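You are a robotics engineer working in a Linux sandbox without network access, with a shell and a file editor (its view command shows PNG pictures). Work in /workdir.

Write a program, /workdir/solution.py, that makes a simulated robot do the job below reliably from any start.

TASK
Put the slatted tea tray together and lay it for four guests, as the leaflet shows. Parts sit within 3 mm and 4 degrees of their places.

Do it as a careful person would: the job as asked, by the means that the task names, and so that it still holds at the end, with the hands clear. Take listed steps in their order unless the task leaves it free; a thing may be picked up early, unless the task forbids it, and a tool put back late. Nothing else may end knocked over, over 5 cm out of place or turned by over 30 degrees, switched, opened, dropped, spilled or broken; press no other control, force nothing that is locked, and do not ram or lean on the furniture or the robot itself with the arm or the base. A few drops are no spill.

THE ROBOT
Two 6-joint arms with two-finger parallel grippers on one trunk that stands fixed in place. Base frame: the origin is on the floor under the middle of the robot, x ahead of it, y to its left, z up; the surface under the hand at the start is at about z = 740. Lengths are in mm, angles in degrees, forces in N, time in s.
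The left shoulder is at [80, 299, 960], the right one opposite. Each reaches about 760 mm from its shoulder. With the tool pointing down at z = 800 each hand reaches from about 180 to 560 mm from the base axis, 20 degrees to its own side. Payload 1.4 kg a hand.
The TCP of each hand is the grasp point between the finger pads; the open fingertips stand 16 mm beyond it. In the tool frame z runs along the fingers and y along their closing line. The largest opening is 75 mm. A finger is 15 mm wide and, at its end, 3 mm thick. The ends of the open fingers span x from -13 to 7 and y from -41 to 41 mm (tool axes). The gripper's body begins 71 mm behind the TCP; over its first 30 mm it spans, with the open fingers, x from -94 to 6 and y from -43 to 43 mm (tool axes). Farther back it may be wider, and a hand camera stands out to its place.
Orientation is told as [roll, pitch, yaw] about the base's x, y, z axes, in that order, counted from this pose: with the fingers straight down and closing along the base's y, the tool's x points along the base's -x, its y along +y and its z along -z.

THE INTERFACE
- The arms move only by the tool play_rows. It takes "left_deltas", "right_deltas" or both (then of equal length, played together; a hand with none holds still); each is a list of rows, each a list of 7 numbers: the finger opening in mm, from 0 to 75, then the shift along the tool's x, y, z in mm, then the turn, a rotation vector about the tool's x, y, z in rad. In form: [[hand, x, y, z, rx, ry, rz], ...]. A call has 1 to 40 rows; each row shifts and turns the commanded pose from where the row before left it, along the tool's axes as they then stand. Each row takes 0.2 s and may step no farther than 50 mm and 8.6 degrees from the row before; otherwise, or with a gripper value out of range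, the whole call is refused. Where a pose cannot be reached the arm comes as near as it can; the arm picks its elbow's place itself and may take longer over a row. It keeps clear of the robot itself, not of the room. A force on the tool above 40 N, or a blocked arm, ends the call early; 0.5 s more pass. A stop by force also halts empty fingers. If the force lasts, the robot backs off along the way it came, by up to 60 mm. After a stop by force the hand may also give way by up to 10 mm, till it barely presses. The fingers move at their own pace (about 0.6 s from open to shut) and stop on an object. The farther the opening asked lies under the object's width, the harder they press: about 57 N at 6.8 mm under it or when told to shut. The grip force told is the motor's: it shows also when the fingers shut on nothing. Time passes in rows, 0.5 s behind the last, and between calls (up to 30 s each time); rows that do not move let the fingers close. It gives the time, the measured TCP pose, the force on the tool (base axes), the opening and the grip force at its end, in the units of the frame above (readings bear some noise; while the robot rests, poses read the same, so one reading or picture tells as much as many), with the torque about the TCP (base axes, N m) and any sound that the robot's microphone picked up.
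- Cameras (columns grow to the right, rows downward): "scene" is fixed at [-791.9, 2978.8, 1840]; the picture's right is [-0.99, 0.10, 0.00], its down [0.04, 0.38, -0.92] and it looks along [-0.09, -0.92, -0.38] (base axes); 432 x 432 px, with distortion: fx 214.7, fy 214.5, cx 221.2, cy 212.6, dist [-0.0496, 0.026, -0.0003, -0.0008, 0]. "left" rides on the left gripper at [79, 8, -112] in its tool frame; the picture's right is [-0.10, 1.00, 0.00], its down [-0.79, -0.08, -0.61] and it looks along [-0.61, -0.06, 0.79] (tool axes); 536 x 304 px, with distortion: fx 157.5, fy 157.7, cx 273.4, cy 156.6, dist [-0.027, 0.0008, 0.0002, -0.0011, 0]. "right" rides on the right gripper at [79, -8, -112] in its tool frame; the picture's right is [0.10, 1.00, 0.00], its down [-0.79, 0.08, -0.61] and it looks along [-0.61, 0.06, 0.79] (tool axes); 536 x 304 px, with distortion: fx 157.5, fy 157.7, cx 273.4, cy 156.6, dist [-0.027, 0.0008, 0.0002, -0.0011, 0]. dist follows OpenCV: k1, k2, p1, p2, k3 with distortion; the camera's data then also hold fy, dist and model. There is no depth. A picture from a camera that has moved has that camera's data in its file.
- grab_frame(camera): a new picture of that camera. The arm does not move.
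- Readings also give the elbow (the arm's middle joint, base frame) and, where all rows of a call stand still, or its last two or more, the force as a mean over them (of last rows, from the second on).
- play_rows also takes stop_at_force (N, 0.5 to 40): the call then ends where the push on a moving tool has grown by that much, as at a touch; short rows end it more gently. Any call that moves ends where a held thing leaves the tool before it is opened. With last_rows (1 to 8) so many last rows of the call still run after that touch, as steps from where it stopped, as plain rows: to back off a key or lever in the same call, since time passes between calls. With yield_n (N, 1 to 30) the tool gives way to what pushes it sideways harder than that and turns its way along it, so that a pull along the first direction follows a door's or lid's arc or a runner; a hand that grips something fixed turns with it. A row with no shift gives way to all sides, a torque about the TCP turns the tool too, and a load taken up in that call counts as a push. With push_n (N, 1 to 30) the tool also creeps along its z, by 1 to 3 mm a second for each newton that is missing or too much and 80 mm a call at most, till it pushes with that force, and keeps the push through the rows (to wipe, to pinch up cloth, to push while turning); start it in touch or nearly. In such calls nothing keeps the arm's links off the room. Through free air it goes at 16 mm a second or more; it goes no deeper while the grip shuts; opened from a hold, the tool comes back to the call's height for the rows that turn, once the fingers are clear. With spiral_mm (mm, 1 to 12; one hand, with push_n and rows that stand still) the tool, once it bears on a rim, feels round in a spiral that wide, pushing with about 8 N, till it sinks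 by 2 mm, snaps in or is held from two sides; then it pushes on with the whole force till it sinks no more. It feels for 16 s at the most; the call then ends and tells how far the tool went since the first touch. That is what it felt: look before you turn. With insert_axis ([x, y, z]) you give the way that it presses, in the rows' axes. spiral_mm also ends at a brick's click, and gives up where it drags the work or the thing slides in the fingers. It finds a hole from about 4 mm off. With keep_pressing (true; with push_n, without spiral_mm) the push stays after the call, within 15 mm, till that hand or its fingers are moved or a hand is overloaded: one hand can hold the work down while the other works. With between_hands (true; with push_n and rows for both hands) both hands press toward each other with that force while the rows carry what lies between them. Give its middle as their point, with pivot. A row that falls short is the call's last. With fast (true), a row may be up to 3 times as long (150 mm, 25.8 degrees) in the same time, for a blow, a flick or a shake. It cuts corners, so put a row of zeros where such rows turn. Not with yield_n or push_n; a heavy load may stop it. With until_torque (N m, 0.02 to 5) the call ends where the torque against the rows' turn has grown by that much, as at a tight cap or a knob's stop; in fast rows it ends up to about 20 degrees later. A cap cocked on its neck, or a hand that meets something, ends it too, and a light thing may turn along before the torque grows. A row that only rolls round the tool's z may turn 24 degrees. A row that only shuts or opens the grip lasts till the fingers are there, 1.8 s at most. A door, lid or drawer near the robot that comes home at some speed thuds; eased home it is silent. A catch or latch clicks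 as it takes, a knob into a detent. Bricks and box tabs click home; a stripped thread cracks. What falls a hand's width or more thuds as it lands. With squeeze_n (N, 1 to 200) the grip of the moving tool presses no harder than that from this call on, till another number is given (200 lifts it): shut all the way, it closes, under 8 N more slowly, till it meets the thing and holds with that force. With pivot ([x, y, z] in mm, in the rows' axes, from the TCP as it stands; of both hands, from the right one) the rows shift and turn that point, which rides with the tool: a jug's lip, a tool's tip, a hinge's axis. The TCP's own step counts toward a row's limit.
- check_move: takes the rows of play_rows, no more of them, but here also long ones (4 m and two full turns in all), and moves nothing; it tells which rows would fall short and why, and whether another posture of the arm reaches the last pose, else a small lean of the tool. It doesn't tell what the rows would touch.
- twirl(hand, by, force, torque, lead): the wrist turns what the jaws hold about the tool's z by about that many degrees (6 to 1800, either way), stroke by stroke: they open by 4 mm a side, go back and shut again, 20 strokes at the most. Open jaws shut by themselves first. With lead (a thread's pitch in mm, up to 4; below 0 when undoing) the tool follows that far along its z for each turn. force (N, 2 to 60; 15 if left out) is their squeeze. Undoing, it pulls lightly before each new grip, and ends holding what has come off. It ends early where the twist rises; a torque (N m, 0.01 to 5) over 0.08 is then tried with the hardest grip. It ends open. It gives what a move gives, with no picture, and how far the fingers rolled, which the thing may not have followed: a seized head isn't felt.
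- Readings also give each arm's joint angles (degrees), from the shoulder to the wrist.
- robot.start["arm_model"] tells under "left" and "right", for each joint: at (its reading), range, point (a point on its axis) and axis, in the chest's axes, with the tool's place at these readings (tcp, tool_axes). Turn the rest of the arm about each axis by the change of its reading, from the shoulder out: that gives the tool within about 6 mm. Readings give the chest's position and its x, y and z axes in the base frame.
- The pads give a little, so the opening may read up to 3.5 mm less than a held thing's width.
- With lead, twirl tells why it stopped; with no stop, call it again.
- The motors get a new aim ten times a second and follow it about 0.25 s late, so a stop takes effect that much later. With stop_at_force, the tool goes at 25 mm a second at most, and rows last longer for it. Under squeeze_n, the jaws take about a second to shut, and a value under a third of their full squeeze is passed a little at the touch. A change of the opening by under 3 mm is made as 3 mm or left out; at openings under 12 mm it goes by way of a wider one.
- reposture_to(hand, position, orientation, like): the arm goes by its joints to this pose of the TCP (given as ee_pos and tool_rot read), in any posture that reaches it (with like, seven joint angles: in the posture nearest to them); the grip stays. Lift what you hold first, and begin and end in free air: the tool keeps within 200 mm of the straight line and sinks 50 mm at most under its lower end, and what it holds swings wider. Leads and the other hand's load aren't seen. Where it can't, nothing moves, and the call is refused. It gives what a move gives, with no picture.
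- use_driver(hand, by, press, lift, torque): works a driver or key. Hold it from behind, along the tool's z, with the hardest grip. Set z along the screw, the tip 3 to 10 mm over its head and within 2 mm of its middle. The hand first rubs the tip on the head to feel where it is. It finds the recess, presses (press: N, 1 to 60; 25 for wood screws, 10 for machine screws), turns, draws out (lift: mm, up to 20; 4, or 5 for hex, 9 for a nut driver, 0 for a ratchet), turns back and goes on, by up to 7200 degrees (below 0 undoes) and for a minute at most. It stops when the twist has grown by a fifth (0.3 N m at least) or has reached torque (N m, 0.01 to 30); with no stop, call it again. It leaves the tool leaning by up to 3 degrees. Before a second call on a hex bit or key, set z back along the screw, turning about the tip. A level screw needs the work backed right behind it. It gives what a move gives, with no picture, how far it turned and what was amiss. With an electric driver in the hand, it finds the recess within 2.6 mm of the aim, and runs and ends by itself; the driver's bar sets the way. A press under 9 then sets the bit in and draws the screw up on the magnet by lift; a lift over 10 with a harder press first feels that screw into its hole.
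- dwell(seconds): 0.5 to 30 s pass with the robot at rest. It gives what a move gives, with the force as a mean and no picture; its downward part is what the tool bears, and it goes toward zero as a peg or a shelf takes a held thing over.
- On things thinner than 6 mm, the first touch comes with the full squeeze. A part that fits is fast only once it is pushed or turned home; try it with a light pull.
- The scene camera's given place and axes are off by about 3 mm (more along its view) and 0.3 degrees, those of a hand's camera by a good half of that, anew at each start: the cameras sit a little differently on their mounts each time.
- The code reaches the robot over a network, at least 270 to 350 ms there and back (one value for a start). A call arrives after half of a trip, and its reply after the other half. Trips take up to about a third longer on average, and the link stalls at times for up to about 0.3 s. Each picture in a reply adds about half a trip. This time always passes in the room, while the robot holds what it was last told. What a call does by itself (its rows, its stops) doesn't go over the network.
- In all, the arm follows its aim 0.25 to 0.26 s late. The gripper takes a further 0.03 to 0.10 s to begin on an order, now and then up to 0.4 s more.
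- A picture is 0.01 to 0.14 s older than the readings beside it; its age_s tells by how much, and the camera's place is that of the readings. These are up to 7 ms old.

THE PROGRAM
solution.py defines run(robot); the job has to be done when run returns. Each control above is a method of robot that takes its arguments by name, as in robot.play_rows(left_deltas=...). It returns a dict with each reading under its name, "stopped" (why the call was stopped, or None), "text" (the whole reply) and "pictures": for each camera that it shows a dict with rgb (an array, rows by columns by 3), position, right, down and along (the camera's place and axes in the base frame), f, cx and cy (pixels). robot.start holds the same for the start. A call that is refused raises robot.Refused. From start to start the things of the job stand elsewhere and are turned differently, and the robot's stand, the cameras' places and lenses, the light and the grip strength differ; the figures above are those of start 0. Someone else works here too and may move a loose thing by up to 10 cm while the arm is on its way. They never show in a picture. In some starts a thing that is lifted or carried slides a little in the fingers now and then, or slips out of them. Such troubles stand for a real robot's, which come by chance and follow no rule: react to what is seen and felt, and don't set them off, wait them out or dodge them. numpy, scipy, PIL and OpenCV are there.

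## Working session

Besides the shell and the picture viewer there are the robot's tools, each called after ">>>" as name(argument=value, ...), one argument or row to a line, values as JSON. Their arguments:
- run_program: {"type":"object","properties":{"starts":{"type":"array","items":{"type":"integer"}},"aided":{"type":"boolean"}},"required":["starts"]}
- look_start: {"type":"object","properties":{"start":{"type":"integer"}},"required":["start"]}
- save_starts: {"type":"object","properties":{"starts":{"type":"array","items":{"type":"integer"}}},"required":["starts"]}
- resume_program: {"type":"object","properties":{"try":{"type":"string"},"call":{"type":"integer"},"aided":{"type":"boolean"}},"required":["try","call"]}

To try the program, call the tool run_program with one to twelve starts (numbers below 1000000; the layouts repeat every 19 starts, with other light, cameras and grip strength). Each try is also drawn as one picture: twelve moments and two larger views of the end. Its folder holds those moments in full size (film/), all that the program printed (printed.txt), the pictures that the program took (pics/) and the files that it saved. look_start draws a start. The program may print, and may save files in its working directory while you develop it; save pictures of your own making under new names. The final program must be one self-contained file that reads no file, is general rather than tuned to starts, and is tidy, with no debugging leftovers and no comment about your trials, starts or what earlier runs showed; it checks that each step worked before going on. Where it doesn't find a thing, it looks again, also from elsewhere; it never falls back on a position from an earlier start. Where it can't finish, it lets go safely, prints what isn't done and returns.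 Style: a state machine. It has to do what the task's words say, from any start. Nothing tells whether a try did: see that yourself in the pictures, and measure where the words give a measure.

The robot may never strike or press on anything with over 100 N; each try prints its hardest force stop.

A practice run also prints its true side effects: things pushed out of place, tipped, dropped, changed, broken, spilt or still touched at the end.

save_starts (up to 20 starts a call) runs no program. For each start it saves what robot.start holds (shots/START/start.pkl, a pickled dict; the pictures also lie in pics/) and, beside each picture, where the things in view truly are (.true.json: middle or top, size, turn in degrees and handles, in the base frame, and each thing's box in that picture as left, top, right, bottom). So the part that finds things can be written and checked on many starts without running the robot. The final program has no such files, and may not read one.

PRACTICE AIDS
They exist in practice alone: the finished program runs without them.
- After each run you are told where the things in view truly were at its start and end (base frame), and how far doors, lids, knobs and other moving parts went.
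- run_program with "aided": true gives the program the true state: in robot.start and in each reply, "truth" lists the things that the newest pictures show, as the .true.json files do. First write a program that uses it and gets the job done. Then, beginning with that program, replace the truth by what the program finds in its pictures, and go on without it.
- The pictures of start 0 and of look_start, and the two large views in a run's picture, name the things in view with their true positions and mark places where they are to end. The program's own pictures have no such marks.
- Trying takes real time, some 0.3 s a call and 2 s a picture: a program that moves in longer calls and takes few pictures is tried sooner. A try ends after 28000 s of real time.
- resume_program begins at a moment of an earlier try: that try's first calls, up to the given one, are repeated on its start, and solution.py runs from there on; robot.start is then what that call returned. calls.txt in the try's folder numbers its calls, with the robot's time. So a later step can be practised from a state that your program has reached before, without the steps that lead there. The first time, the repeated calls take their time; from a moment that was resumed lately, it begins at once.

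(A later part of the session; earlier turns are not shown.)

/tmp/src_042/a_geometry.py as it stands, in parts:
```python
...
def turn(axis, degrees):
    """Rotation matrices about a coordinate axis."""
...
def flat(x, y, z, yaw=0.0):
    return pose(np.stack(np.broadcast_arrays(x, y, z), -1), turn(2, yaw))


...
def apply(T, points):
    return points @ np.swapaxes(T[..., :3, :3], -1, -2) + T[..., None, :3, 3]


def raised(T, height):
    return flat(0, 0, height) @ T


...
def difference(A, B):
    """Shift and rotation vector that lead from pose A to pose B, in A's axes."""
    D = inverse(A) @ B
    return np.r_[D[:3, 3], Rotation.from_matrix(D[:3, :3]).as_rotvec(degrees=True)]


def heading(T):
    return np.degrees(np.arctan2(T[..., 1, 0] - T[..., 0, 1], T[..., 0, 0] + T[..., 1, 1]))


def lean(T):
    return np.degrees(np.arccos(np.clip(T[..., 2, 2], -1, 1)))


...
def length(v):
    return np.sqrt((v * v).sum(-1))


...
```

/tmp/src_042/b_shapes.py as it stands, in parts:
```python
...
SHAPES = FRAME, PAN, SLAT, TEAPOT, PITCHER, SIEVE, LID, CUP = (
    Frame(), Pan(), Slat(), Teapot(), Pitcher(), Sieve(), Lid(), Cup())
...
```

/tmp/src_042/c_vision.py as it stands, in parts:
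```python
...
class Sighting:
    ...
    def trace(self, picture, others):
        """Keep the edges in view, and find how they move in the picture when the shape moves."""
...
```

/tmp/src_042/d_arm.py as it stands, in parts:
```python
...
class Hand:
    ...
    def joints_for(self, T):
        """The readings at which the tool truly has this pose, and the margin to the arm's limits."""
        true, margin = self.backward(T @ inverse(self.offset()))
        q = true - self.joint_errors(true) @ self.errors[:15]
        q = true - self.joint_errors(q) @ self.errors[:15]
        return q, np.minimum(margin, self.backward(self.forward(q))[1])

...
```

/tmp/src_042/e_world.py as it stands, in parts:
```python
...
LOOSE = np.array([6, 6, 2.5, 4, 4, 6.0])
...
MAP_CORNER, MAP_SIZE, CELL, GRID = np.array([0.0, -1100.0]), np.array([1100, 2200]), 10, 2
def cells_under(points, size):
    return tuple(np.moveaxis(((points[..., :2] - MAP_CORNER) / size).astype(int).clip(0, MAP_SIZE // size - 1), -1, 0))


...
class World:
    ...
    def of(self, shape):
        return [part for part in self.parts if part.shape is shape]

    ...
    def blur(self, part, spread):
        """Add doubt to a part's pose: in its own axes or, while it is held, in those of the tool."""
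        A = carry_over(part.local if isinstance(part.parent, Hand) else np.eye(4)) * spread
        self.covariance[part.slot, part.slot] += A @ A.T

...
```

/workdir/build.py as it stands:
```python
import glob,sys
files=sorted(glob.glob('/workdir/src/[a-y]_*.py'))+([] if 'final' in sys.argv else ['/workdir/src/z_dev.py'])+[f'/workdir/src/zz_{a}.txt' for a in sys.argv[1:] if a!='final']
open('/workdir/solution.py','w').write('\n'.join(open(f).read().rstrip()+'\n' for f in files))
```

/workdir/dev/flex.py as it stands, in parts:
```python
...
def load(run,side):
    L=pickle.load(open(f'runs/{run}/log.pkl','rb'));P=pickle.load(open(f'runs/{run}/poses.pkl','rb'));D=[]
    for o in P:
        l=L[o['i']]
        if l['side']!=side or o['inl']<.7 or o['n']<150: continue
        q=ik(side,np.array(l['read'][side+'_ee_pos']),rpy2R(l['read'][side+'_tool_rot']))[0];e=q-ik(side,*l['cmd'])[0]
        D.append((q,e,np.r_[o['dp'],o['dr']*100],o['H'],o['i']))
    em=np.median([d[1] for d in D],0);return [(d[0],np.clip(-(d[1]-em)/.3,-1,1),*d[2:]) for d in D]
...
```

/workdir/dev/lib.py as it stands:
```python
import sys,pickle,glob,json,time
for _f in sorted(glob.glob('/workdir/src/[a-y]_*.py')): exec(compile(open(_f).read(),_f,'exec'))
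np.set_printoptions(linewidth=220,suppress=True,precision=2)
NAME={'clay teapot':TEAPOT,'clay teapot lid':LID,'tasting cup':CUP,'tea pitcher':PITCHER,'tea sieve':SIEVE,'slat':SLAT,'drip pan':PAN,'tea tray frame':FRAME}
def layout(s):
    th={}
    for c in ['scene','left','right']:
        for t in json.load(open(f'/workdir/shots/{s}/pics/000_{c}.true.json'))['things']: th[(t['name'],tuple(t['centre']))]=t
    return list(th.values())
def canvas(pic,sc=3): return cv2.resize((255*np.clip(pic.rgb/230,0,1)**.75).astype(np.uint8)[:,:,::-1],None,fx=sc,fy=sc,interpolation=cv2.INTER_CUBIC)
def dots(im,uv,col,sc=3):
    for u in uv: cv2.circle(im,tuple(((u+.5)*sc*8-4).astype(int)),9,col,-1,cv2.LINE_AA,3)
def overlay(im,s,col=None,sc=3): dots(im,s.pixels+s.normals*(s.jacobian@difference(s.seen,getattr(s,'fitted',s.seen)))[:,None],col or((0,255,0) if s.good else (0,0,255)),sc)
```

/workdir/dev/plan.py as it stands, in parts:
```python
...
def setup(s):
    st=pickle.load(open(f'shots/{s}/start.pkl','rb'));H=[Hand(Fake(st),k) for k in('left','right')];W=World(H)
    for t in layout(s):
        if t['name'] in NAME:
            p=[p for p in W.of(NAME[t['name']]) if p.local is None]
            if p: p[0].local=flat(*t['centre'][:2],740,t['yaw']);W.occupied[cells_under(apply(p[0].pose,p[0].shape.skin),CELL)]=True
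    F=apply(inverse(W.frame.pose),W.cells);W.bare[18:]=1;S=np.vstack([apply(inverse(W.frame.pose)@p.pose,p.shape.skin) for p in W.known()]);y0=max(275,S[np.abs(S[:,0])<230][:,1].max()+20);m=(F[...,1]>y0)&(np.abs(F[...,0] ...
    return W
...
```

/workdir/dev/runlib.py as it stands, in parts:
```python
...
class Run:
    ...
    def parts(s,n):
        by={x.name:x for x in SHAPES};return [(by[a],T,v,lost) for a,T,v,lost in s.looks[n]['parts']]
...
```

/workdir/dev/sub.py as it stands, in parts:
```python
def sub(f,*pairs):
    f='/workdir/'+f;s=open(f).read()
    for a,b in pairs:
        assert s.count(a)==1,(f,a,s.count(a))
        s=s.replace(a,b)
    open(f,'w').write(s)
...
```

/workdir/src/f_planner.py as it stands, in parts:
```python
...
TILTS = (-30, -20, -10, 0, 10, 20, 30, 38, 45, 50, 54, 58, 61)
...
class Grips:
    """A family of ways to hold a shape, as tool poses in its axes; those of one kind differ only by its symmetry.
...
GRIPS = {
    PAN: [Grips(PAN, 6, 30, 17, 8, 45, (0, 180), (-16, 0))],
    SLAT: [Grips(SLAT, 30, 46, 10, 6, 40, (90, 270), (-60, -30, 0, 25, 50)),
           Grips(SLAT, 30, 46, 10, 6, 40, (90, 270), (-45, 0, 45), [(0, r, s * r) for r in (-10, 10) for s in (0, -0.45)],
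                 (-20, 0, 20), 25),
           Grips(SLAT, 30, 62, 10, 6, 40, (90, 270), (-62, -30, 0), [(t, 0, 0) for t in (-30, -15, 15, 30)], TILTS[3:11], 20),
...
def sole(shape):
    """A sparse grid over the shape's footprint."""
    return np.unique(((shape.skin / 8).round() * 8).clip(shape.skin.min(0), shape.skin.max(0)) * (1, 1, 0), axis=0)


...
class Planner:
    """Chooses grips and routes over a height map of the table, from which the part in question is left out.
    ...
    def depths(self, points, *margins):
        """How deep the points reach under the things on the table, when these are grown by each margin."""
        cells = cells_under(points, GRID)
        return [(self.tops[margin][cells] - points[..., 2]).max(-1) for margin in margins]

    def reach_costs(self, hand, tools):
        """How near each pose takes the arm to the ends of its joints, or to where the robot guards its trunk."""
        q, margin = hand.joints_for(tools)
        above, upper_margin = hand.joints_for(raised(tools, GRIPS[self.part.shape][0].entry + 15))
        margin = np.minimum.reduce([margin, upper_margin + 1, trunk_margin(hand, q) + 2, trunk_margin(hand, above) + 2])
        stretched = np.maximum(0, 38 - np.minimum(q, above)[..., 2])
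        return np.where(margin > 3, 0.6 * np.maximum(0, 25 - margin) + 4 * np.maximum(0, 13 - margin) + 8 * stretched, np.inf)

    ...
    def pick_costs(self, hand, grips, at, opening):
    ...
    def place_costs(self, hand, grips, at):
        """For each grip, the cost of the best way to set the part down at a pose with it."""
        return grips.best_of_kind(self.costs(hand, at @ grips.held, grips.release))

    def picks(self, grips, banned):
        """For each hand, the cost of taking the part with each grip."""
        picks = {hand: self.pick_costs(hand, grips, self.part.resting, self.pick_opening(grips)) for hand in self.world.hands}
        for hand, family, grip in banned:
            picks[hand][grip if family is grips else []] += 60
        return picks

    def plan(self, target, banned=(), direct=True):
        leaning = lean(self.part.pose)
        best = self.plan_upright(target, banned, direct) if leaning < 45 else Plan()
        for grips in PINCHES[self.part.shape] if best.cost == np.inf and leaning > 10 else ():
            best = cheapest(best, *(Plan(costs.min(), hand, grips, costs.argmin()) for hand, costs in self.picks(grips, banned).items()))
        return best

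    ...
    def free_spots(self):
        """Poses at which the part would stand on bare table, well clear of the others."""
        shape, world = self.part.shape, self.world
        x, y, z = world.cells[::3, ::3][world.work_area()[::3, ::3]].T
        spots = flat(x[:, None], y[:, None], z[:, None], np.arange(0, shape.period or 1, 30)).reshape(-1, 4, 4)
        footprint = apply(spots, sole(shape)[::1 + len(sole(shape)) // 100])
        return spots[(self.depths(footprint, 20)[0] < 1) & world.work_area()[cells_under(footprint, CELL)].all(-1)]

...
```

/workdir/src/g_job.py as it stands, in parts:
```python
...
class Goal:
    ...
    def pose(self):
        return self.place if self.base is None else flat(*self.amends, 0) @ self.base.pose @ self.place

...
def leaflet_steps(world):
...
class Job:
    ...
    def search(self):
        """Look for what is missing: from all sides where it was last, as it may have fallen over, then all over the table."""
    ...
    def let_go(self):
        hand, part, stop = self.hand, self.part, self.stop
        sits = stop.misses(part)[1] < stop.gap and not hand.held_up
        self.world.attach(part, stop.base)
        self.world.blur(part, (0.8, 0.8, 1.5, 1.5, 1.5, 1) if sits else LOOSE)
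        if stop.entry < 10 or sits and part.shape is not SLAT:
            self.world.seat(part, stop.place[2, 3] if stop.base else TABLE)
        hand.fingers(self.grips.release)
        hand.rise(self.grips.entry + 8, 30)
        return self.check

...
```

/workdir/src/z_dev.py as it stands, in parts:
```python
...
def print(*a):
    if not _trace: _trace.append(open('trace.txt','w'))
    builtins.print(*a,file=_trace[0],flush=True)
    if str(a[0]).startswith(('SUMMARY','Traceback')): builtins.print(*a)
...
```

```bash
cd /workdir; cat src/d_arm.py; ls runs/045_start250/pics | tr '\n' ' ' | sed 's/[0-9]*_[a-z]*.json //g'
```

```text
# -------------------------------------------------------------------------------------------------------------- arms

UPPER_ARM, FOREARM, WRIST, ELBOW_BEND = 264.0, 252.24, 74.2, 13.72
TOOL, DOWN = np.array([44.0, 0.0, 166.1]), np.diag([-1.0, 1.0, -1.0])
LOWEST, HIGHEST = np.array([-148, -88, 2, -88, 2, -118.0]), np.array([173, 118, 175, 88, 178, 118.0])
WIDE_OPEN, STRAIGHTEST = 75.0, 37.0
FRICTION = np.array([0.25, 0.75, 0.4, 0.35, 0.35, 0.4])

# Spread of an arm's errors: joint offsets, sag, slack in the gears, the tool's offset, and what wanders with the posture.
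ARM_ERRORS = np.r_[[1.2] * 6, [0.4] * 3, [0.15] * 6, [5] * 3, [3] * 3, [1.5] * 3, [0.4] * 3]
OFFSET, WANDER = slice(15, 21), slice(21, 27)


class Trouble(Exception):
    """A step did not go as planned."""


def from_reading(position, angles):
    return pose(position, Rotation.from_euler("xyz", angles, degrees=True).as_matrix() @ DOWN)


def within_limits(q):
    return np.clip(q, LOWEST + 2, HIGHEST - 2)


class Hand:
    """One arm. Its pose is where the tool truly is, as far as the pictures have told."""

    def __init__(self, robot, side):
        self.robot, self.side, self.sign = robot, side, 1 if side == "left" else -1
        self.shoulder = np.array([60.0, 300.0 * self.sign, 960.0])
        self.gripper, self.wood = Gripper(self.sign), WOOD
        self.errors, self.slack, self.travelled = np.zeros(len(ARM_ERRORS)), np.zeros(6), 0.0
        self.bias, self.friction, self.held_up = np.zeros(6), FRICTION.copy(), False
        self.read(robot.start)
        self.aim, self.command, self.opening = self.forward(self.q), self.q, WIDE_OPEN
        shot = robot.start["pictures"][side]
        axes = Rotation.from_matrix(np.c_[shot["right"], shot["down"], shot["along"]]).as_matrix()
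        self.mount = inverse(self.forward(self.q)) @ pose(shot["position"], axes)
        self.mount_doubt = np.diag([2.0, 2.0, 2.0, 0.1, 0.1, 0.1]) ** 2

    # ---- kinematics

    def forward(self, q):
        q, s = np.moveaxis(np.asarray(q, float), -1, 0), self.sign
        a, b = np.radians(q[1]), np.radians(q[1] + q[2] - ELBOW_BEND)
        swing = turn(2, -s * q[0])
        pitch = swing @ turn(1, q[1] + q[2] + q[3] - 180)
        R = pitch @ turn(0, s * (q[4] - 90)) @ turn(2, s * q[5]) @ DOWN
        out, up = 20 + UPPER_ARM * np.sin(a) + FOREARM * np.sin(b), UPPER_ARM * np.cos(a) + FOREARM * np.cos(b)
        wrist = self.shoulder + swing[..., 0] * out[..., None] + UP * up[..., None] - WRIST * pitch[..., 2]
        return pose(wrist + R @ TOOL, R)

    def backward(self, T):
        """Joint angles for a pose, or for the nearest one if it is too far, and their margin to the arm's limits."""
        s, R = self.sign, T[..., :3, :3]
        W = T[..., :3, 3] - R @ TOOL - self.shoulder
        swing = np.degrees(np.arctan2(W[..., 1], W[..., 0]))
        M = turn(2, -swing) @ R @ DOWN
        pitch, roll = np.arctan2(M[..., 0, 2], M[..., 2, 2]), -np.arcsin(np.clip(M[..., 1, 2], -1, 1))
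        out, up = length(W[..., :2]) + WRIST * np.sin(pitch) - 20, W[..., 2] + WRIST * np.cos(pitch)
        span = np.hypot(out, up)
        bend = np.arccos(np.clip((span ** 2 - UPPER_ARM ** 2 - FOREARM ** 2) / (2 * UPPER_ARM * FOREARM), -1, 0.985))
        lift = np.arctan2(out, up) - np.arctan2(FOREARM * np.sin(bend), UPPER_ARM + FOREARM * np.cos(bend))
        lift, bend, pitch, roll, spin = np.degrees([lift, bend, pitch, roll, np.arctan2(M[..., 1, 0], M[..., 1, 1])])
        q = np.stack([-s * swing, lift, bend + ELBOW_BEND, pitch + 180 - lift - bend - ELBOW_BEND, 90 + s * roll, s * spin], -1)
        limits = np.minimum(q - LOWEST, HIGHEST - q).min(-1)
        return q, np.minimum(np.minimum(UPPER_ARM + FOREARM - span, limits), (length(W[..., :2]) - 90) / 3)

    def joint_errors(self, q):
        """How the true joint angles differ from the read ones, per unit of each error."""
        hand = -0.4 * np.sin(np.radians(q[..., 1] + q[..., 2] + q[..., 3] - 180))
        elbow = hand + np.sin(np.radians(q[..., 1] + q[..., 2] - ELBOW_BEND))
        load = np.stack([elbow + 1.5 * np.sin(np.radians(q[..., 1])) - 1.5, elbow - 1, hand], -1)
        table = np.zeros(q.shape + (15,))
        table[..., :6], table[..., 9:] = np.eye(6), np.diag(self.slack)
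        table[..., [1, 2, 3], [6, 7, 8]] = load
        return table

    def offset(self):
        return nudge(self.errors[OFFSET] + self.errors[WANDER])

    def pose_at(self, q):
        return self.forward(q + self.joint_errors(q) @ self.errors[:15]) @ self.offset()

    def joints_for(self, T):
        """The readings at which the tool truly has this pose, and the margin to the arm's limits."""
        true, margin = self.backward(T @ inverse(self.offset()))
        q = true - self.joint_errors(true) @ self.errors[:15]
        q = true - self.joint_errors(q) @ self.errors[:15]
        return q, np.minimum(margin, self.backward(self.forward(q))[1])

    def joints_near(self, T):
        """Readings for a pose. A straight elbow reads forces that are not there, so the tool rather leans outward about its tip."""
        at, tilt = T[..., :3, 3], np.zeros(T.shape[:-2])
        outward = turn(2, np.degrees(np.arctan2(at[..., 1] - self.shoulder[1], at[..., 0] - self.shoulder[0])))

        def leaning(angle):
            return self.joints_for(pose(at, outward @ turn(1, -angle) @ outward.swapaxes(-1, -2) @ T[..., :3, :3]))[0]

        for step in 16 / 2 ** np.arange(9) if leaning(tilt)[..., 2].min() < STRAIGHTEST else ():
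            q = leaning(tilt + step)
            tilt = tilt + step * ((q[..., 2] < STRAIGHTEST) & (q[..., 3] > LOWEST[3] + 3))
        return within_limits(leaning(tilt))

    @property
    def pose(self):
        return self.pose_at(self.q)

    @property
    def camera(self):
        return self.pose @ self.mount

    def sensitivity(self):
        """How the tool moves, in its own axes, per unit of each error."""
        here = self.pose
        joints = np.array([difference(here, T) for T in self.pose_at(self.q + 0.01 * np.eye(6))]).T * 100
        return np.hstack([joints @ self.joint_errors(self.q), np.eye(6), np.eye(6)])

    # ---- motion

    def read(self, reply):
        self.q = self.backward(from_reading(reply[self.side + "_ee_pos"], reply[self.side + "_tool_rot"]))[0]
        self.width, self.force = reply[self.side + "_grip_width"], np.array(reply[self.side + "_force"])

    def passed(self, waypoints):
        """Follow the slack in the gears along the joint angles that the arm went through."""
        for step in np.diff(waypoints, axis=0):
            self.slack = np.clip(self.slack + step / 0.15, -1, 1)
            self.travelled += length(step)

    def anchor(self, q):
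        """Make the commanded pose known again by sending the arm, joint by joint, to these readings."""
        q, before = within_limits(q), self.q
        T = self.forward(q)
        position, angles = T[:3, 3].round(1), Rotation.from_matrix(T[:3, :3] @ DOWN).as_euler("xyz", degrees=True).round(1)
        try:
            reply = self.robot.reposture_to(hand=self.side, position=position.tolist(), orientation=angles.tolist(),
                                            like=np.insert(q, 2, 0).tolist())
            self.read(reply)
            arrived = not reply["stopped"] and np.abs(self.q - q).max() < 4
        except self.robot.Refused:
            arrived = False
        self.aim, self.command = (from_reading(position, angles), q) if arrived else (self.forward(self.q), self.q)
        self.passed([before, self.q])

    def rows(self, commands):
        """Rows that lead through joint commands, rounded as the robot rounds them."""
        for T in self.forward(commands):
            step = difference(self.aim, T)
            for left in range(int(max(length(step[:3]) / 45, length(step[3:]) / 8)) + 1, 0, -1):
                step = difference(self.aim, T) / left
                shift, twist = step[:3].round(1), np.radians(step[3:]).round(3)
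                self.aim = self.aim @ nudge(np.r_[shift, np.degrees(twist)])
                yield [float(self.opening), *shift.tolist(), *twist.tolist()]

    def play(self, commands, **options):
        """Play joint commands; a stop loses the commanded pose."""
        rows = list(self.rows(commands))
        self.command = commands[-1]
        for first in range(0, len(rows), 40):
            try:
                reply = self.robot.play_rows(**{self.side + "_deltas": rows[first:first + 40]}, **options)
                self.read(reply)
                stopped = reply["stopped"] or "out of reach" in reply["text"] and "a pose was out of reach"
            except self.robot.Refused as refusal:
                stopped = refusal
            if not stopped and first + 40 >= len(rows) and length(self.forward(self.q)[:3, 3] - self.aim[:3, 3]) > 32:
                stopped = "it rests far from its aim"
            if stopped:
                self.anchor(self.q)
                raise Trouble(f"the {self.side} arm was stopped: {stopped}")

    def follow(self, waypoints, speed=150.0, learn=True):
        """Go through joint readings, leading each joint by what it lags behind in its direction of travel. A nearly
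        straight elbow has to move slowly, or the forearm swings past its aim."""
        way = np.vstack([self.q, within_limits(waypoints)])
        poses = self.forward(way)
        steps = np.array([difference(a, b) for a, b in zip(poses, poses[1:])])
        elbow = np.abs(np.diff(90 / (np.maximum(way[:, 2] - ELBOW_BEND, 5) + 3)))
        spans = np.maximum.reduce([length(steps[:, :3]) / speed, length(steps[:, 3:]) / min(speed / 4, 30), elbow])
        time = np.r_[0, np.cumsum(spans + 1e-6)]
        ticks = np.linspace(0, time[-1], int(time[-1] / 0.2) + 2)
        way = np.stack([np.interp(ticks, time, joint) for joint in way.T], -1)
        commands, direction, mark, lag = [], np.zeros(6), way[0], self.q - self.command
        for q in way[1:]:
            moving = np.abs(q - mark) > 0.05
            direction, mark = np.where(moving, np.sign(q - mark), direction), np.where(moving, q, mark)
            lag = np.where(direction == 0, lag, self.bias - direction * self.friction)
            commands.append(q - lag)
        self.play(commands + commands[-1:])
        self.passed([*way[:-1], self.q])
        self.held_up = self.forward(self.q)[2, 3] - poses[-1, 2, 3] > 8 and poses[-1, 2, 3] < poses[:, 2, 3].max()
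        if learn and not self.held_up:
            surprise = (self.q - way[-1]) * (direction != 0) / max(1, np.abs(self.q - way[-1]).max())
            self.bias = (self.bias + np.where(np.abs(way - way[0]).max(0) > 5, 0.5, 0.4) * surprise).clip(-1.5, 1.5)
            self.friction = (self.friction - 0.2 * surprise * direction).clip(0.4 * FRICTION, 1.8 * FRICTION)

    def shift(self, T, speed=50.0, learn=True):
        """Move the tool straight to a pose near by."""
        here = self.pose
        step = difference(here, T)
        self.follow(self.joints_near(here @ nudge(np.outer((0.25, 0.5, 0.75, 1), step))), speed, learn)

    def rise(self, height, speed=70.0):
        self.shift(raised(self.pose, height), speed)

    def back_off(self, height):
        """Rise after trouble, and make sure of the commanded pose. A stretched arm is drawn in by its joints."""
        if self.q[2] > 45:
            self.rise(height, 40)
            self.anchor(self.command)
        else:
            inward = unit((self.shoulder - self.pose[:3, 3]) * (1, 1, 0))
            self.anchor(self.joints_near(pose(height * (UP + 0.15 * inward)) @ self.pose))

    def fingers(self, opening, **options):
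        self.opening = opening
        self.play([self.command] * 3, **options)

    def picture(self, shot=None):
        """Take a picture; while the fingers are wide open, their outline tells where the camera sits."""
        picture = Picture(shot or self.robot.grab_frame(camera=self.side)["pictures"][self.side], self.wood)
        self.wood = picture.wood
        if self.width > WIDE_OPEN - 0.7 and self.mount_doubt[0, 0] > 0.015:
            guess = inverse(self.mount)
            sighting, = align(picture, [(self.gripper, guess)], self.mount_doubt + np.diag([1, 1, 1, 0, 0, 0]))
            if sighting.agreement > 0.6:
                doubt = np.linalg.inv(sighting.information) + np.diag([0.2, 0.2, 0.2, 0.1, 0.1, 0.1]) ** 2
                gain = self.mount_doubt @ np.linalg.inv(self.mount_doubt + doubt)
                self.mount = inverse(guess @ nudge(gain @ difference(guess, sighting.fitted)))
                self.mount_doubt -= gain @ self.mount_doubt
        picture.mask(self.gripper, self.width, self.mount)
        return picture

000_left.png 000_right.png 000_scene.png 006_left.png 009_left.png 011_left.png 014_left.png 018_right.png 020_right.png 023_right.png 025_right.png 030_left.png 032_left.png 035_left.png 038_left.png 041_left.png 044_left.png 046_left.png 049_left.png 051_left.png 054_left.png 057_left.png 059_left.png 062_left.png 064_left.png 067_left.png 070_left.png 072_left.png 074_left.png 077_left.png 079_left.png 082_left.png 084_left.png 086_left.png 089_left.png 091_left.png 094_left.png 096_left.png 098_left.png 101_left.png 103_left.png 106_left.png 108_left.png 110_left.png 113_left.png 115_left.png 118_left.png 120_left.png 122_left.png 124_left.png 127_left.png 129_left.png 131_left.png 134_left.png 136_left.png 138_left.png 
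```

```bash
cd /workdir; cat dev/moved.py; echo ------; cat dev/feas.py; echo -----; cat dev/moves.py; for r in 245 251; do echo == $r; done; awk '/reach sieve/,/reach lid/' runs/045_start245/trace.txt | cut -c1-150 | tail -8;  grep -A3 "inspect" runs/045_start251/trace.txt | cut -c1-150; awk '/reach cup 4/,/inspect/' runs/045_start251/trace.txt | cut -c1-150 | tail -8
```

```text
from lib import *
import sys
for d in sorted(sum((glob.glob(f'/workdir/runs/{p}*') for p in sys.argv[1:]),[])):
    try: L=pickle.load(open(d+'/log.pkl','rb'))
    except Exception: continue
    s=int(d.split('start')[-1])%19;S=[t for t in layout(s) if t['name'] in NAME];seen=set();last={}
    for l in L['looks']:
        if not l['truth']: continue
        for t in l['truth']:
            if t['name'] not in NAME or t['tilt']>1 or abs(t['centre'][2]-740-NAME[t['name']].height/2)>1.5: continue
            c=np.array(t['centre'][:2]);same=[u for u in S if u['name']==t['name']]
            if not same: continue
            u=min(same,key=lambda u:length(np.array(u['centre'][:2])-c)+2*abs(wrap(u['yaw']-t['yaw'])));g=length(np.array(u['centre'][:2])-c)
            key=(t['name'],tuple(u['centre']))
            if 15<g<115 and abs(wrap(u['yaw']-t['yaw']))<25 and key not in seen and l['state'] in('reach','grasp','confirm'):
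                seen.add(key);r=lambda c:min(length(np.array(c[:2])-(80,y)) for y in(299,-299))
                print(d[-12:],t['name'][-6:],'by %d turn %d r %d->%d'%(g,wrap(t['yaw']-u['yaw']),r(u['centre']),r(c)),l['state'],end=' | ' if len(seen)%2==0 else '\n')
------
from plan import *
print([len(g.held) for g in GRIPS[SLAT]])
r=lambda c:min(length(np.array(c[:2])-(80,y)) for y in(299,-299))
for s in [int(a) for a in sys.argv[1:]] or range(19):
    W=setup(s);goals=leaflet_steps(W);out=[]
    for sh in SHAPES[1:]:
        g=[g for g in goals if g.shape is sh][-1]
        for p in W.of(sh):
            if p.local is None or r(p.pose[:3,3])<560: continue
            T0=p.local;txt=''
            for d,a in product((50,85),(-60,-20,20,60)):
                sho=min(W.hands,key=lambda h:length(T0[:3,3]-h.shoulder)).shoulder
                p.local=pose(d*turn(2,a)@unit((T0[:3,3]-sho)*(1,1,0)))@T0;P=Planner(W,p)
                if P.depths(apply(p.pose,sole(sh)),10)[0]>1: txt+='.';continue
                pk=[(i,min(c.min() for c in P.picks(gr,()).values())) for i,gr in enumerate(GRIPS[sh])];ok=[i for i,c in pk if c<np.inf]
                txt+=str(ok[0]) if ok else f'X({r(p.pose[:3,3]):.0f})'
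            p.local=T0;out.append(f'{sh.name}@{r(T0[:3,3]):.0f}:{txt}')
    print(s,*out,flush=True)
-----
from runlib import *
# things whose true pose changed between sightings, other than the one being handled
for name in sys.argv[1:]:
    L=pickle.load(open(f'/workdir/runs/{name}/log.pkl','rb'));known=[];print(name)
    for l in L['looks']:
        T=l['cam']@inverse(l['mount'])
        for t in l['truth'] or []:
            c=np.array(t['centre'],float);same=[k for k in known if k['name']==t['name']]
            held=length(c-T[:3,3])<(110 if t['name'] in('slat','drip pan') else 50) and l['state'] in('carry','set_down','feel_in','check') and l.get('part',t['name'] if NAME.get(t['name']) else None) in (t['name'],getattr(NAME.get(t['name']),'name',0))
            if any(length(k['c']-c)<1.8 and abs(wrap(k['yaw']-t['yaw']))<2.5 for k in same): continue
            now=[np.array(u['centre']) for u in l['truth'] if u['name']==t['name']]
            cand=[k for k in same if not any(length(k['c']-u)<1.8 for u in now if u is not c and length(u-c)>0)]
            many=t['name'] in('slat','tasting cup')
            k=min(cand,key=lambda k:length(k['c']-c)-1000*(k['held'] and held),default=None)
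            if k is None or many and len(same)<(6 if t['name']=='slat' else 4) and length(k['c']-c)>25 and not held: known.append(dict(name=t['name'],c=c,yaw=t['yaw'],n=l['n'],held=held));continue
            if not held: print(f"  {k['n']}..{l['n']} {l['state']} {t['name']} {k['c']} {k['yaw']} -> {c} {t['yaw']} tilt {t.get('tilt')}")
            k.update(c=c,yaw=t['yaw'],held=held)
        for k in known:
            if any(t['name']==k['name'] and length(k['c']-t['centre'])<1.8 for t in l['truth'] or []): k['n']=l['n']
== 245
== 251
    569 l see 11F P0.86   est [ 1.9  3.5 19.8] yaw 0.0 lean 1.3 TRUE [ 1.  3. 19.] yaw -0.0 tilt 1 inhand [-0.5 -0.2  4.5  0.4 -3.1  0.1]
    571 l see 11F P0.91   est [ 1.8 -0.2 19.5] yaw -0.0 lean 0.5 TRUE [ 1.  0. 19.] yaw -0.0 tilt 1 inhand [-0.6 -0.2  4.4  0.3 -3.4  0.1]
    574 l see 11F P0.97   est [ 0.2  0.3 18. ] yaw 0.0 lean 0.4 TRUE [ 0.  0. 18.] yaw -0.0 tilt 1 inhand [-0.6 -0.1  4.5  0.2 -3.6  0.1]
    576 l see 12F P0.80   est [-1.4  0.1  0.5] yaw 0.0 lean 0.5 TRUE [-1. -1.  0.] yaw -0.0 tilt 0 inhand [-0.5 -0.2  4.7  0.2 -3.6  0.1]
   884s check width 66.7
    580 l see 12F P0.80   est [-1.3 -0.1  0. ] yaw -0.0 lean 0.0 TRUE [-1.  0.  0.] yaw -0.0 tilt 0 M[351.8 291.5 853.4] L0 T[355.0, 288.0, 853.0] -13
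    582 l see 11F P0.91   est [-1.2 -0.1  0. ] yaw -0.0 lean 0.0 TRUE [-1.  0.  0.] yaw -0.0 tilt 0 M[351.8 291.5 853.4] L0 T[355.0, 288.0, 853.0] -13
   887s reach lid left fam 0 at [286.2 807.5 740. ] lean 0 tilt 20 to ('lid', array([349.8, 413.7]))
  1043s inspect 
    709 l see 15F P1.00   est [-1.8  0.7 -0. ] yaw -0.0 lean 0.0 TRUE [-3.  1.  0.] yaw 0.0 tilt 0
    711 l see 15F P1.00   est [-1.9  0.7 -0. ] yaw 0.0 lean 0.0 TRUE [-3.  1.  0.] yaw 0.0 tilt 0
  1050s finish 
  1027s set_down 
    696 l see  9F P0.77   est [2.1 0.1 6.5] yaw 0.0 lean 1.0 TRUE [0. 1. 6.] yaw -0.0 tilt 1 inhand [-1.1 -0.2  5.   0.1 -0.5 -0.2]
    699 l see  8F P0.79   est [ 0.9 -0.2  7.8] yaw 0.0 lean 0.6 TRUE [-2.  1.  7.] yaw 0.0 tilt 0 inhand [-1.3 -0.2  5.4  0.  -0.8 -0.2]
    701 l see  8F P0.89   est [-0.1 -0.2  0.4] yaw -0.0 lean 0.8 TRUE [-3.  1.  0.] yaw 0.0 tilt 0 inhand [-1.4 -0.2  5.5 -0.2 -1.5  0. ]
  1040s check width 55.9
    705 l see 13F P0.97   est [-1.2  0.4  0. ] yaw -0.0 lean 0.0 TRUE [-3.  1.  0.] yaw 0.0 tilt 0 M[270.9 310.5 804.7] L0 T[274.0, 310.0, 804.0] 84.0
    707 l see 14F P0.93   est [-1.4  0.5  0. ] yaw -0.0 lean 0.0 TRUE [-3.  1.  0.] yaw 0.0 tilt 0 M[270.9 310.7 804.7] L0 T[274.0, 310.0, 804.0] 84.0
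  1043s inspect 
```

```bash
cd /workdir; cat > dev/reg.py <<'E'
# is the estimate after letting go under-weighted? regress (true - est) on (est after - est before)
import re,glob,sys,numpy as np
E={}
for d in sorted(sum((glob.glob(f'/workdir/runs/{p}*') for p in sys.argv[1:]),[])):
    goal=state=before=after=None;rows=[]
    try: lines=open(d+'/trace.txt').readlines()
    except OSError: continue
    for l in lines+['  1s end ']:
        m=re.match(r' *(\d+)s (\w+) (.*)',l)
        if m:
            if state=='check' and before is not None and after is not None and abs(after[1]).max()<5 and abs(before[0]).max()<4: E.setdefault(goal.split()[0],[]).append(np.r_[before[0],after[0],after[1],before[1]])
            state=m[2]
            if state=='reach': goal=m[3].split(' left')[0].split(' right')[0];before=after=None
            continue
        m=re.search(r'(\d+) [lr] see.*est \[([^]]*)\] yaw (\S+).*TRUE \[([^]]*)\] yaw (\S+)',l)
        if m:
            v=[np.array(m[i].split(),float)[:2] for i in(2,4)]
            if state=='set_down': before=v
            if state=='check': after=v
np.set_printoptions(precision=2,suppress=True)
for g,a in E.items():
    a=np.array(a);b,e,t,tb=a[:,:2],a[:,2:4],a[:,4:6],a[:,6:];x,y=e-b,t-e;x=x-x.mean(0);y0=y-y.mean(0);k=(x*y0).sum(0)/(x*x).sum(0)
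    print(f'{g:8s}',len(a),'step sd',x.std(0),'err mean',y.mean(0),'sd',y.std(0),'slope',k,'+-',y0.std(0)/np.sqrt((x*x).sum(0)),'in-hand err sd',(tb-b).std(0),'max',np.abs(y).max(0))
E
python3 dev/reg.py 030 031 032 041 043 044 045; python3 dev/moved.py 030 031 032 041 043 045 | tr '|' '\n' | grep by | awk '{print $2,$(NF-5),$(NF-3),$(NF-1)}' | sort | tr '\n' ';'
```

```text
drip     71 step sd [0.64 0.37] err mean [ 0.44 -0.29] sd [0.5  0.59] slope [0.05 0.14] +- [0.09 0.19] in-hand err sd [0.83 0.51] max [1.4 3.1]
slat     376 step sd [0.47 1.22] err mean [-0.11 -0.1 ] sd [0.58 0.38] slope [-0.1   0.05] +- [0.06 0.02] in-hand err sd [0.58 0.52] max [1.8 1.2]
pitcher  71 step sd [0.62 0.52] err mean [-0.2  -0.17] sd [0.54 0.44] slope [-0.19 -0.06] +- [0.1 0.1] in-hand err sd [0.72 0.58] max [1.2 1.3]
sieve    65 step sd [0.63 0.43] err mean [-0.18 -0.12] sd [0.52 0.56] slope [-0.34 -0.1 ] +- [0.1  0.16] in-hand err sd [0.73 0.67] max [1.4 1.5]
cup      287 step sd [0.79 0.51] err mean [-0.14  0.  ] sd [0.57 0.42] slope [ 0.22 -0.08] +- [0.04 0.05] in-hand err sd [0.93 0.55] max [1.6 1.6]
teapot   65 step sd [0.48 0.36] err mean [0.92 0.34] sd [0.59 0.39] slope [ 0.11 -0.1 ] +- [0.15 0.14] in-hand err sd [0.66 0.52] max [2.1 1.4]
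lid      67 step sd [0.69 1.  ] err mean [-1.25  0.41] sd [0.53 0.59] slope [-0.15 -0.08] +- [0.09 0.07] in-hand err sd [0.65 1.15] max [2.4 1.9]
ip 29 9 427->408;ip 53 2 402->455;ip 66 -1 402->465;ip 87 0 573->661;itcher 101 -10 432->434;itcher 101 -11 432->432;itcher 104 20 432->435;itcher 105 19 432->433;itcher 57 1 501->531;itcher 69 0 428->405;ng 46 -1 533->495;ng 62 -1 533->473;ng 62 -1 533->473;ng 64 -2 533->471;ng 64 13 686->625;ng 65 -1 450->516;ng 66 -5 500->538;ng 72 4 404->450;ng 87 -7 488->486;ng 87 -7 488->486;ng 87 -7 488->486;ng 87 -7 488->486;ng 87 -7 488->486;ot 57 -1 617->560;ot 57 10 617->560;ot 64 -4 617->560;ot 65 13 617->558;ot 67 0 617->557;slat 105 23 637->563;slat 15 0 540->554;slat 16 4 302->301;slat 18 8 281->299;slat 26 3 238->259;slat 28 4 238->256;slat 29 4 238->257;slat 30 18 289->275;slat 30 18 289->275;slat 31 -1 489->489;slat 31 10 637->614;slat 31 18 289->273;slat 31 18 289->274;slat 36 -21 622->655;slat 41 3 383->395;slat 52 -9 437->413;slat 54 1 459->409;slat 55 3 622->644;slat 57 18 289->249;slat 69 2 466->475;slat 70 -2 440->438;slat 74 -2 241->315;slat 77 -1 319->368;slat 89 -3 480->474;teapot 100 -7 556->469;teapot 103 -8 556->465;teapot 104 -7 556->465;teapot 20 1 677->669;teapot 60 -4 608->547;teapot 88 0 661->578;teapot 95 0 530->440;
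```

```bash
cd /workdir; cat > dev/feas2.py <<'E'
# share of random shoves (<=105 mm) after which no plan exists, per layout and shape
from plan import *
import re
def full(s):
    W=setup(s)
    # parts not in the start pictures: from an old run's true list
    return W
r=lambda c:min(length(np.array(c[:2])-(80,y)) for y in(299,-299))
names=sys.argv[1].split(',');tot={}
for s in [int(a) for a in sys.argv[2:]] or range(19):
    W=setup(s);goals=leaflet_steps(W);out=[];rng=np.random.default_rng(s);done=set()
    for sh in (PAN,SLAT,PITCHER,TEAPOT,SIEVE,LID,CUP):
        g=[g for g in goals if g.shape is sh][-1]
        for p in W.of(sh) if sh.name.split()[-1] in names or names==['all'] else ():
            if p.local is None or r(p.pose[:3,3])<500: continue
            T0=p.local;bad=[];n=0;P=Planner(W,p)
            for i in range(40):
                d,a,t=rng.uniform(25,105),rng.uniform(0,360),rng.normal(0,9)
                p.local=pose(d*turn(2,a)[:,0])@T0@flat(0,0,0,t)
                if P.depths(apply(p.pose,sole(sh)),4)[0]>1: continue
                n+=1;p.cramped=False
                ok=any(c.min()<np.inf for gr in GRIPS[sh] for c in P.picks(gr,()).values())
                if not ok:
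                    p.cramped=True;P2=Planner(W,p);ok=any(c.min()<np.inf for gr in GRIPS[sh] for c in P2.picks(gr,()).values());p.cramped=False
                if not ok: bad.append(int(r(p.pose[:3,3])))
            p.local=T0;T=tot.setdefault(sh.name,[0,0]);T[0]+=len(bad)/max(n,1)/sh.count/19;T[1]+=n
            if bad: out.append(f'{sh.name}@{r(T0[:3,3]):.0f}: {len(bad)}/{n} {min(bad)}-{max(bad)};')
        for p in W.of(sh): p.local=None
    print(s,*out,flush=True)
print({k:f'{100*v[0]:.1f}%' for k,v in tot.items()})
E
time python3 dev/feas2.py all
```

```text
0 slat@670: 1/19 752-752;
1
2 teapot@673: 12/40 710-773;
3 drip pan@574: 1/18 640-640; teapot@722: 13/36 751-813; cup@687: 10/24 703-762;
4 teapot@677: 3/36 756-764; lid@628: 1/40 727-727;
5
6
7 slat@638: 1/31 686-686; teapot@646: 3/39 702-736;
8 pitcher@632: 10/30 658-721;
9 slat@622: 2/26 708-711;
10
11
12
13 slat@601: 2/31 652-680;
14 slat@654: 2/32 697-741; lid@692: 16/40 708-794;
15 lid@639: 5/33 708-729;
16 teapot@619: 1/40 706-706;
17 slat@657: 1/29 704-704;
18 slat@540: 1/21 596-596; slat@670: 8/36 708-760; teapot@672: 8/38 709-761; cup@698: 21/38 713-800;
{'slat': '0.5%', 'teapot': '5.6%', 'lid': '3.0%', 'cup': '1.3%', 'pitcher': '1.8%', 'drip pan': '0.3%', 'sieve': '0.0%'}
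real	0m52.065s
user	0m52.429s
sys	0m0.152s
```

```bash
cd /workdir; sed -i 's/for i in range(40):/for i in range(150):/; s/if P.depths(apply(p.pose,sole(sh)),4)\[0\]>1: continue/if r(p.pose[:3,3])>max(690,r(T0[:3,3])) or P.depths(apply(p.pose,sole(sh)),4)[0]>1: continue/; s/r(p.pose\[:3,3\])<500/r(p.pose[:3,3])<470/; s/if not ok: bad.append(int(r(p.pose\[:3,3\])))/if not ok: bad.append(int(r(p.pose[:3,3])));BAD.append((s,sh.name,W.parts.index(p),p.local))/; s/^names=/BAD=[];names=/' dev/feas2.py; echo "pickle.dump(BAD,open('/tmp/bad.pkl','wb'))" >> dev/feas2.py; time python3 dev/feas2.py all
```

```text
0
1
2
3 drip pan@574: 3/65 607-666; cup@599: 2/71 547-687;
4 slat@579: 3/112 642-670;
5
6
7
8 pitcher@632: 14/89 582-678;
9 slat@622: 1/80 632-632;
10
11
12
13 slat@601: 4/112 645-680;
14 slat@654: 1/87 668-668;
15 lid@639: 3/86 666-689;
16 cup@581: 3/110 653-673;
17
18 slat@670: 1/84 689-689;
{'slat': '0.1%', 'teapot': '0.0%', 'lid': '0.2%', 'cup': '0.1%', 'pitcher': '0.8%', 'drip pan': '0.2%', 'sieve': '0.0%'}
real	3m10.279s
user	3m7.636s
sys	0m0.173s
```

```bash
cd /workdir; cat > /tmp/t.py <<'E'
import sys;sys.path.insert(0,'/workdir/dev')
from plan import *
BAD=pickle.load(open('/tmp/bad.pkl','rb'))+[(3,'drip pan',1,flat(730,177,740,-52))]
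G=GRIPS[PAN][0];print(np.unique((180-lean(G.held)).round()))
for s,n,i,T in BAD:
    if n not in('drip pan','pitcher','lid'): continue
    W=setup(s);p=W.parts[i];p.local=T;p.cramped=True;P=Planner(W,p)
    for q in W.of(PAN)+W.of(SLAT):
        if p.shape not in (PAN,SLAT): q.local=None
    P=Planner(W,p);h=min(W.hands,key=lambda h:length(T[:3,3]-h.shoulder))
    print(s,n,T[:2,3],round(heading(T)),[(int((P.reach_costs(h,T@g.approach)<np.inf).sum()),len(g.held)) for g in GRIPS[p.shape]],'under leaflet/obstacle',P.depths(apply(raised(T,p.shape.height),sole(p.shape)),10)[0].round())
E
python3 /tmp/t.py
```

```text
[ 0. 10. 20. 30. 38. 45. 50. 54. 58. 61.]
3 drip pan [705.88 161.52] -70 [(0, 52)] under leaflet/obstacle -25.0
3 drip pan [727.33 141.31] -53 [(2, 52)] under leaflet/obstacle -25.0
3 drip pan [673.26 168.71] -75 [(0, 52)] under leaflet/obstacle -25.0
8 pitcher [660.96 100.6 ] -48 [(32, 234), (30, 108)] under leaflet/obstacle -66.0
8 pitcher [706.27  81.  ] -56 [(15, 234), (15, 108)] under leaflet/obstacle -66.0
8 pitcher [654.18 100.48] -44 [(36, 234), (33, 108)] under leaflet/obstacle -66.0
8 pitcher [651.22  96.02] -50 [(33, 234), (32, 108)] under leaflet/obstacle -66.0
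8 pitcher [705.76  88.57] -67 [(14, 234), (13, 108)] under leaflet/obstacle -66.0
8 pitcher [721.31 100.09] -43 [(12, 234), (12, 108)] under leaflet/obstacle -66.0
8 pitcher [705.89  89.84] -54 [(17, 234), (16, 108)] under leaflet/obstacle -66.0
8 pitcher [704.08  76.86] -51 [(17, 234), (14, 108)] under leaflet/obstacle -66.0
8 pitcher [708.3   73.95] -26 [(15, 234), (11, 108)] under leaflet/obstacle -66.0
8 pitcher [699.09  73.81] -62 [(15, 234), (15, 108)] under leaflet/obstacle -66.0
8 pitcher [626.69  98.8 ] -48 [(43, 234), (38, 108)] under leaflet/obstacle -66.0
8 pitcher [721.14  98.49] -47 [(13, 234), (11, 108)] under leaflet/obstacle -66.0
8 pitcher [652.69  98.33] -54 [(33, 234), (31, 108)] under leaflet/obstacle -66.0
8 pitcher [727.2   93.94] -41 [(10, 234), (10, 108)] under leaflet/obstacle -66.0
15 lid [679.66 590.83] -8 [(17, 312)] under leaflet/obstacle -29.0
15 lid [698.57 602.48] -1 [(8, 312)] under leaflet/obstacle -29.0
15 lid [698.21 591.33] 9 [(11, 312)] under leaflet/obstacle -29.0
3 drip pan [730. 177.] -52 [(2, 52)] under leaflet/obstacle -25.0
```

```bash
cd /workdir; cat > /tmp/e.py <<'E'
import sys; sys.path.insert(0,'/workdir/dev')
from sub import *
sub('src/f_planner.py',
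('''    PAN: [Grips(PAN, 6, 30, 17, 8, 45, (0, 180), (-16, 0))],
''','''    PAN: [Grips(PAN, 6, 30, 17, 8, 45, (0, 180), (-16, 0)),
          Grips(PAN, 6, 42, 17, 8, 45, (0, 180), (-16, 0), [(t, 0, 0) for t in (-40, -26, -13, 13, 26, 40)], TILTS[5:], 40)],
'''))
sub('src/g_job.py',
('''        self.world.blur(part, (0.8, 0.8, 1.5, 1.5, 1.5, 1) if sits else LOOSE)
''','''        doubt = 1.4 if part.shape is CUP else 0.8
        self.world.blur(part, (doubt, doubt, 1.5, 1.5, 1.5, 1) if sits else LOOSE)
'''))
E
python3 /tmp/e.py; python3 build.py; cat > /tmp/t.py <<'E'
import sys;sys.path.insert(0,'/workdir/dev')
from plan import *
BAD=pickle.load(open('/tmp/bad.pkl','rb'))+[(3,'drip pan',1,flat(730,177,740,-52)),(3,'drip pan',1,flat(721,163,740,-52)),(3,'drip pan',1,flat(644,195,740,-52)),(3,'drip pan',1,flat(745,195,740,-65))]
G=GRIPS[PAN][1];print(len(G.held),np.unique((180-lean(G.held)).round()))
for s,n,i,T in BAD:
    if n!='drip pan': continue
    W=setup(s);p=W.parts[i];p.local=T;pl=Planner(W,p).plan(leaflet_steps(W)[0].pose)
    print(T[:2,3],round(heading(T)),pl.cost,*(() if pl.hand is None else (pl.hand.side,GRIPS[PAN].index(pl.grips),difference(pl.grips.approach[pl.grip],pl.grips.held[pl.grip]),180-lean(pl.grips.held[pl.grip]),pl.spot[:2,3],heading(pl.spot))))
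E
python3 /tmp/t.py
```

```text
160 [20. 30. 38. 45. 50. 54. 58. 61.]
[705.88 161.52] -70 inf
[727.33 141.31] -53 inf
[673.26 168.71] -75 inf
[730. 177.] -52 inf
[721. 163.] -52 inf
[644. 195.] -52 59.25132257215323 left 0 [0. 0. 0. 0. 0. 0.] 30.0 [474.  21.] -135.0
[745. 195.] -65 inf
```

```bash
cd /workdir; cat >> /tmp/t.py <<'E'
for T in (flat(730,177,740,-52),flat(673,169,740,-75)):
    W=setup(3);p=W.parts[1];p.local=T;P=Planner(W,p);h=W.hands[0]
    for G in GRIPS[PAN]:
        rc=P.reach_costs(h,T@G.approach);c=P.pick_costs(h,G,T,G.opening)
        print('reachable',(rc<np.inf).sum(),'free',(c<np.inf).sum(),c.min())
        for k in np.argsort(rc)[:5]:
            cloud=h.gripper.cloud(G.opening);A=T@G.approach[k]
            print('  ',rc[k].round(1),c[k].round(1),difference(G.approach[k],G.held[k])[3:],(180-lean(G.held[k])).round(),h.joints_for(A)[0],P.depths(apply(A,cloud[cloud[:,2]>-12]),0),P.depths(apply(A,cloud[cloud[:,2]<=-12]),10))
    print('spots',len(P.free_spots()))
E
python3 /tmp/t.py | tail -n +9
```

```text
reachable 2 free 0 inf
   17.2 inf [0. 0. 0.] 61.0 [  0.71  81.7   37.73  12.12  46.96 -31.17] [np.float64(-8.125380292860541)] [np.float64(5.188594383106192)]
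   112.7 inf [0. 0. 0.] 58.0 [  1.22  84.58  29.48  20.6   48.93 -33.  ] [np.float64(-8.151951903843496)] [np.float64(-2.2027629104594553)]
   inf inf [0. 0. 0.] 30.0 [ 15.83  85.54  23.66  95.8  107.16 -32.34] [np.float64(-9.25)] [np.float64(-20.175625842204113)]
   inf inf [0. 0. 0.] 30.0 [ 16.52  85.54  23.66  95.99 106.87 -31.68] [np.float64(-9.25)] [np.float64(-20.175625842204113)]
   inf inf [0. 0. 0.] 20.0 [ 14.73  83.75  23.66  88.75 101.95 -35.57] [np.float64(-9.171010071662863)] [np.float64(-34.34683479381613)]
reachable 17 free 10 95.27190888084316
   0.0 98.4 [21.03  0.   15.28] 54.0 [  6.15  71.62  55.91   0.16  74.05 -11.98] [np.float64(-8.190983005625071)] [np.float64(-12.05722121874362)]
   0.0 100.7 [30.64  0.   25.71] 50.0 [ 9.03 72.25 52.07  5.71 87.72 -1.91] [np.float64(-8.233955556881028)] [np.float64(-21.89678505256086)]
   0.0 105.4 [32.36  0.   23.51] 54.0 [ 8.97 69.91 59.91 -3.78 87.55 -1.78] [np.float64(-8.190983005625071)] [np.float64(-12.05722121874362)]
   0.0 inf [22.74  0.   12.61] 61.0 [  5.58  69.56  66.21 -15.16  72.23 -10.23] [np.float64(-8.125380292860541)] [np.float64(5.188594383106192)]
   0.0 inf [11.37  0.    6.3 ] 61.0 [  2.87  73.21  57.3   -6.05  58.96 -19.49] [np.float64(-8.125380292860541)] [np.float64(5.188594383106192)]
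spots 19
reachable 0 free 0 inf
   inf inf [0. 0. 0.] 30.0 [ 20.24  85.32  23.66  89.44 114.1  -50.79] [np.float64(-9.25)] [np.float64(-20.175625842204113)]
   inf inf [0. 0. 0.] 30.0 [ 21.32  85.34  23.66  89.88 113.76 -49.67] [np.float64(-9.25)] [np.float64(-20.175625842204113)]
   inf inf [0. 0. 0.] 30.0 [  2.5   85.09  23.66  61.41  61.52 110.01] [np.float64(-9.25)] [np.float64(-20.175625842204113)]
   inf inf [0. 0. 0.] 30.0 [  1.    85.07  23.66  62.23  61.27 108.32] [np.float64(-9.25)] [np.float64(-20.175625842204113)]
   inf inf [0. 0. 0.] 20.0 [ 18.54  83.45  23.66  84.27 106.56 -54.8 ] [np.float64(-9.171010071662863)] [np.float64(-34.34683479381613)]
reachable 23 free 16 86.41799431051416
   0.0 100.7 [30.64  0.   25.71] 50.0 [  6.04  62.45  71.44  -0.09  68.22 -19.58] [np.float64(-8.233955556881028)] [np.float64(-21.89678505256086)]
   0.0 93.7 [19.92  0.   16.71] 50.0 [  3.84  66.96  60.75  12.25  57.1  -32.88] [np.float64(-8.233955556881028)] [np.float64(-21.89678505256086)]
   0.0 90.5 [19.92  0.   16.71] 50.0 [  5.43  68.32  58.11  12.76  58.13 -31.45] [np.float64(-8.233955556881028)] [np.float64(-21.89678505256086)]
   0.0 105.4 [32.36  0.   23.51] 54.0 [  5.5   61.47  76.64  -8.26  66.53 -18.39] [np.float64(-8.190983005625071)] [np.float64(-12.05722121874362)]
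   0.0 98.4 [21.03  0.   15.28] 54.0 [  3.09  65.66  66.24   4.34  54.47 -31.25] [np.float64(-8.190983005625071)] [np.float64(-12.05722121874362)]
spots 19
```

```bash
cd /workdir; cat > /tmp/t2.py <<'E'
import sys;sys.path.insert(0,'/workdir/dev')
from plan import *
T=flat(730,177,740,-52)
W=setup(3);p=W.parts[1];p.local=T;P=Planner(W,p);h=W.hands[0];G=GRIPS[PAN][1];M=GRIPS[PAN][0];tg=leaflet_steps(W)[0].pose
places={hand:P.place_costs(hand,M,tg) for hand in W.hands};picks=P.picks(G,())[h]
print({k.side:np.unique((180-lean(M.held[v<np.inf])).round()) for k,v in places.items()})
for S in P.free_spots():
    print(S[:2,3],round(heading(S)),(picks+P.place_costs(h,G,S)).min().round(),[(P.pick_costs(o,M,S,M.opening)+c).min().round() for o,c in places.items()],[(P.pick_costs(o,M,S,M.opening)).min().round() for o,c in places.items()])
E
python3 /tmp/t2.py | sed 's/np.float64//g'; cd dev; python3 - <<'E'
from runlib import *
L=pickle.load(open('/workdir/runs/045_start250/log.pkl','rb'))
im=np.zeros((*L['bare'].shape,3),np.uint8);im[L['bare']>L['white']]=(60,110,160);im[L['white']>L['bare']]=255
im=cv2.resize(im,None,fx=5,fy=5,interpolation=cv2.INTER_NEAREST)
for n,T,_,_ in L['looks'][-1]['parts']:
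    sh=[s for s in SHAPES if s.name==n][0];r,c=cells_under(apply(T,sh.skin),GRID);im[r,c]=(0,200,0) if sh is not PAN else (0,0,255)
cv2.imwrite('/workdir/v/map250.png',im[::-1,::-1][:,200:950])
E
```

```text
{'left': array([ 0., 10., 20., 30., 38.]), 'right': array([10., 20., 30., 38.])}
[605. 225.] 150 95.0 [(13.0), (inf)] [(13.0), (inf)]
[605. 255.] 0 95.0 [(10.0), (inf)] [(10.0), (inf)]
[635. 225.] 120 95.0 [(28.0), (inf)] [(27.0), (inf)]
[635. 225.] 150 95.0 [(18.0), (inf)] [(18.0), (inf)]
[635. 255.] 120 95.0 [(28.0), (inf)] [(28.0), (inf)]
[635. 255.] 150 95.0 [(18.0), (inf)] [(18.0), (inf)]
[665. 165.] 120 95.0 [(inf), (inf)] [(39.0), (inf)]
[665. 195.] 120 95.0 [(inf), (inf)] [(39.0), (inf)]
[665. 195.] 150 95.0 [(28.0), (inf)] [(25.0), (inf)]
[665. 225.] 150 95.0 [(27.0), (inf)] [(25.0), (inf)]
[695. 165.] 120 138.0 [(inf), (inf)] [(89.0), (inf)]
[695. 165.] 150 95.0 [(49.0), (inf)] [(33.0), (inf)]
[695. 195.] 150 95.0 [(34.0), (inf)] [(32.0), (inf)]
[695. 225.] 150 95.0 [(33.0), (inf)] [(32.0), (inf)]
[725. 135.] 150 95.0 [(inf), (inf)] [(43.0), (inf)]
[725. 165.] 120 inf [(inf), (inf)] [(inf), (inf)]
[725. 165.] 150 95.0 [(inf), (inf)] [(41.0), (inf)]
[725. 195.] 0 95.0 [(inf), (inf)] [(38.0), (inf)]
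[725. 195.] 150 95.0 [(inf), (inf)] [(41.0), (inf)]
```

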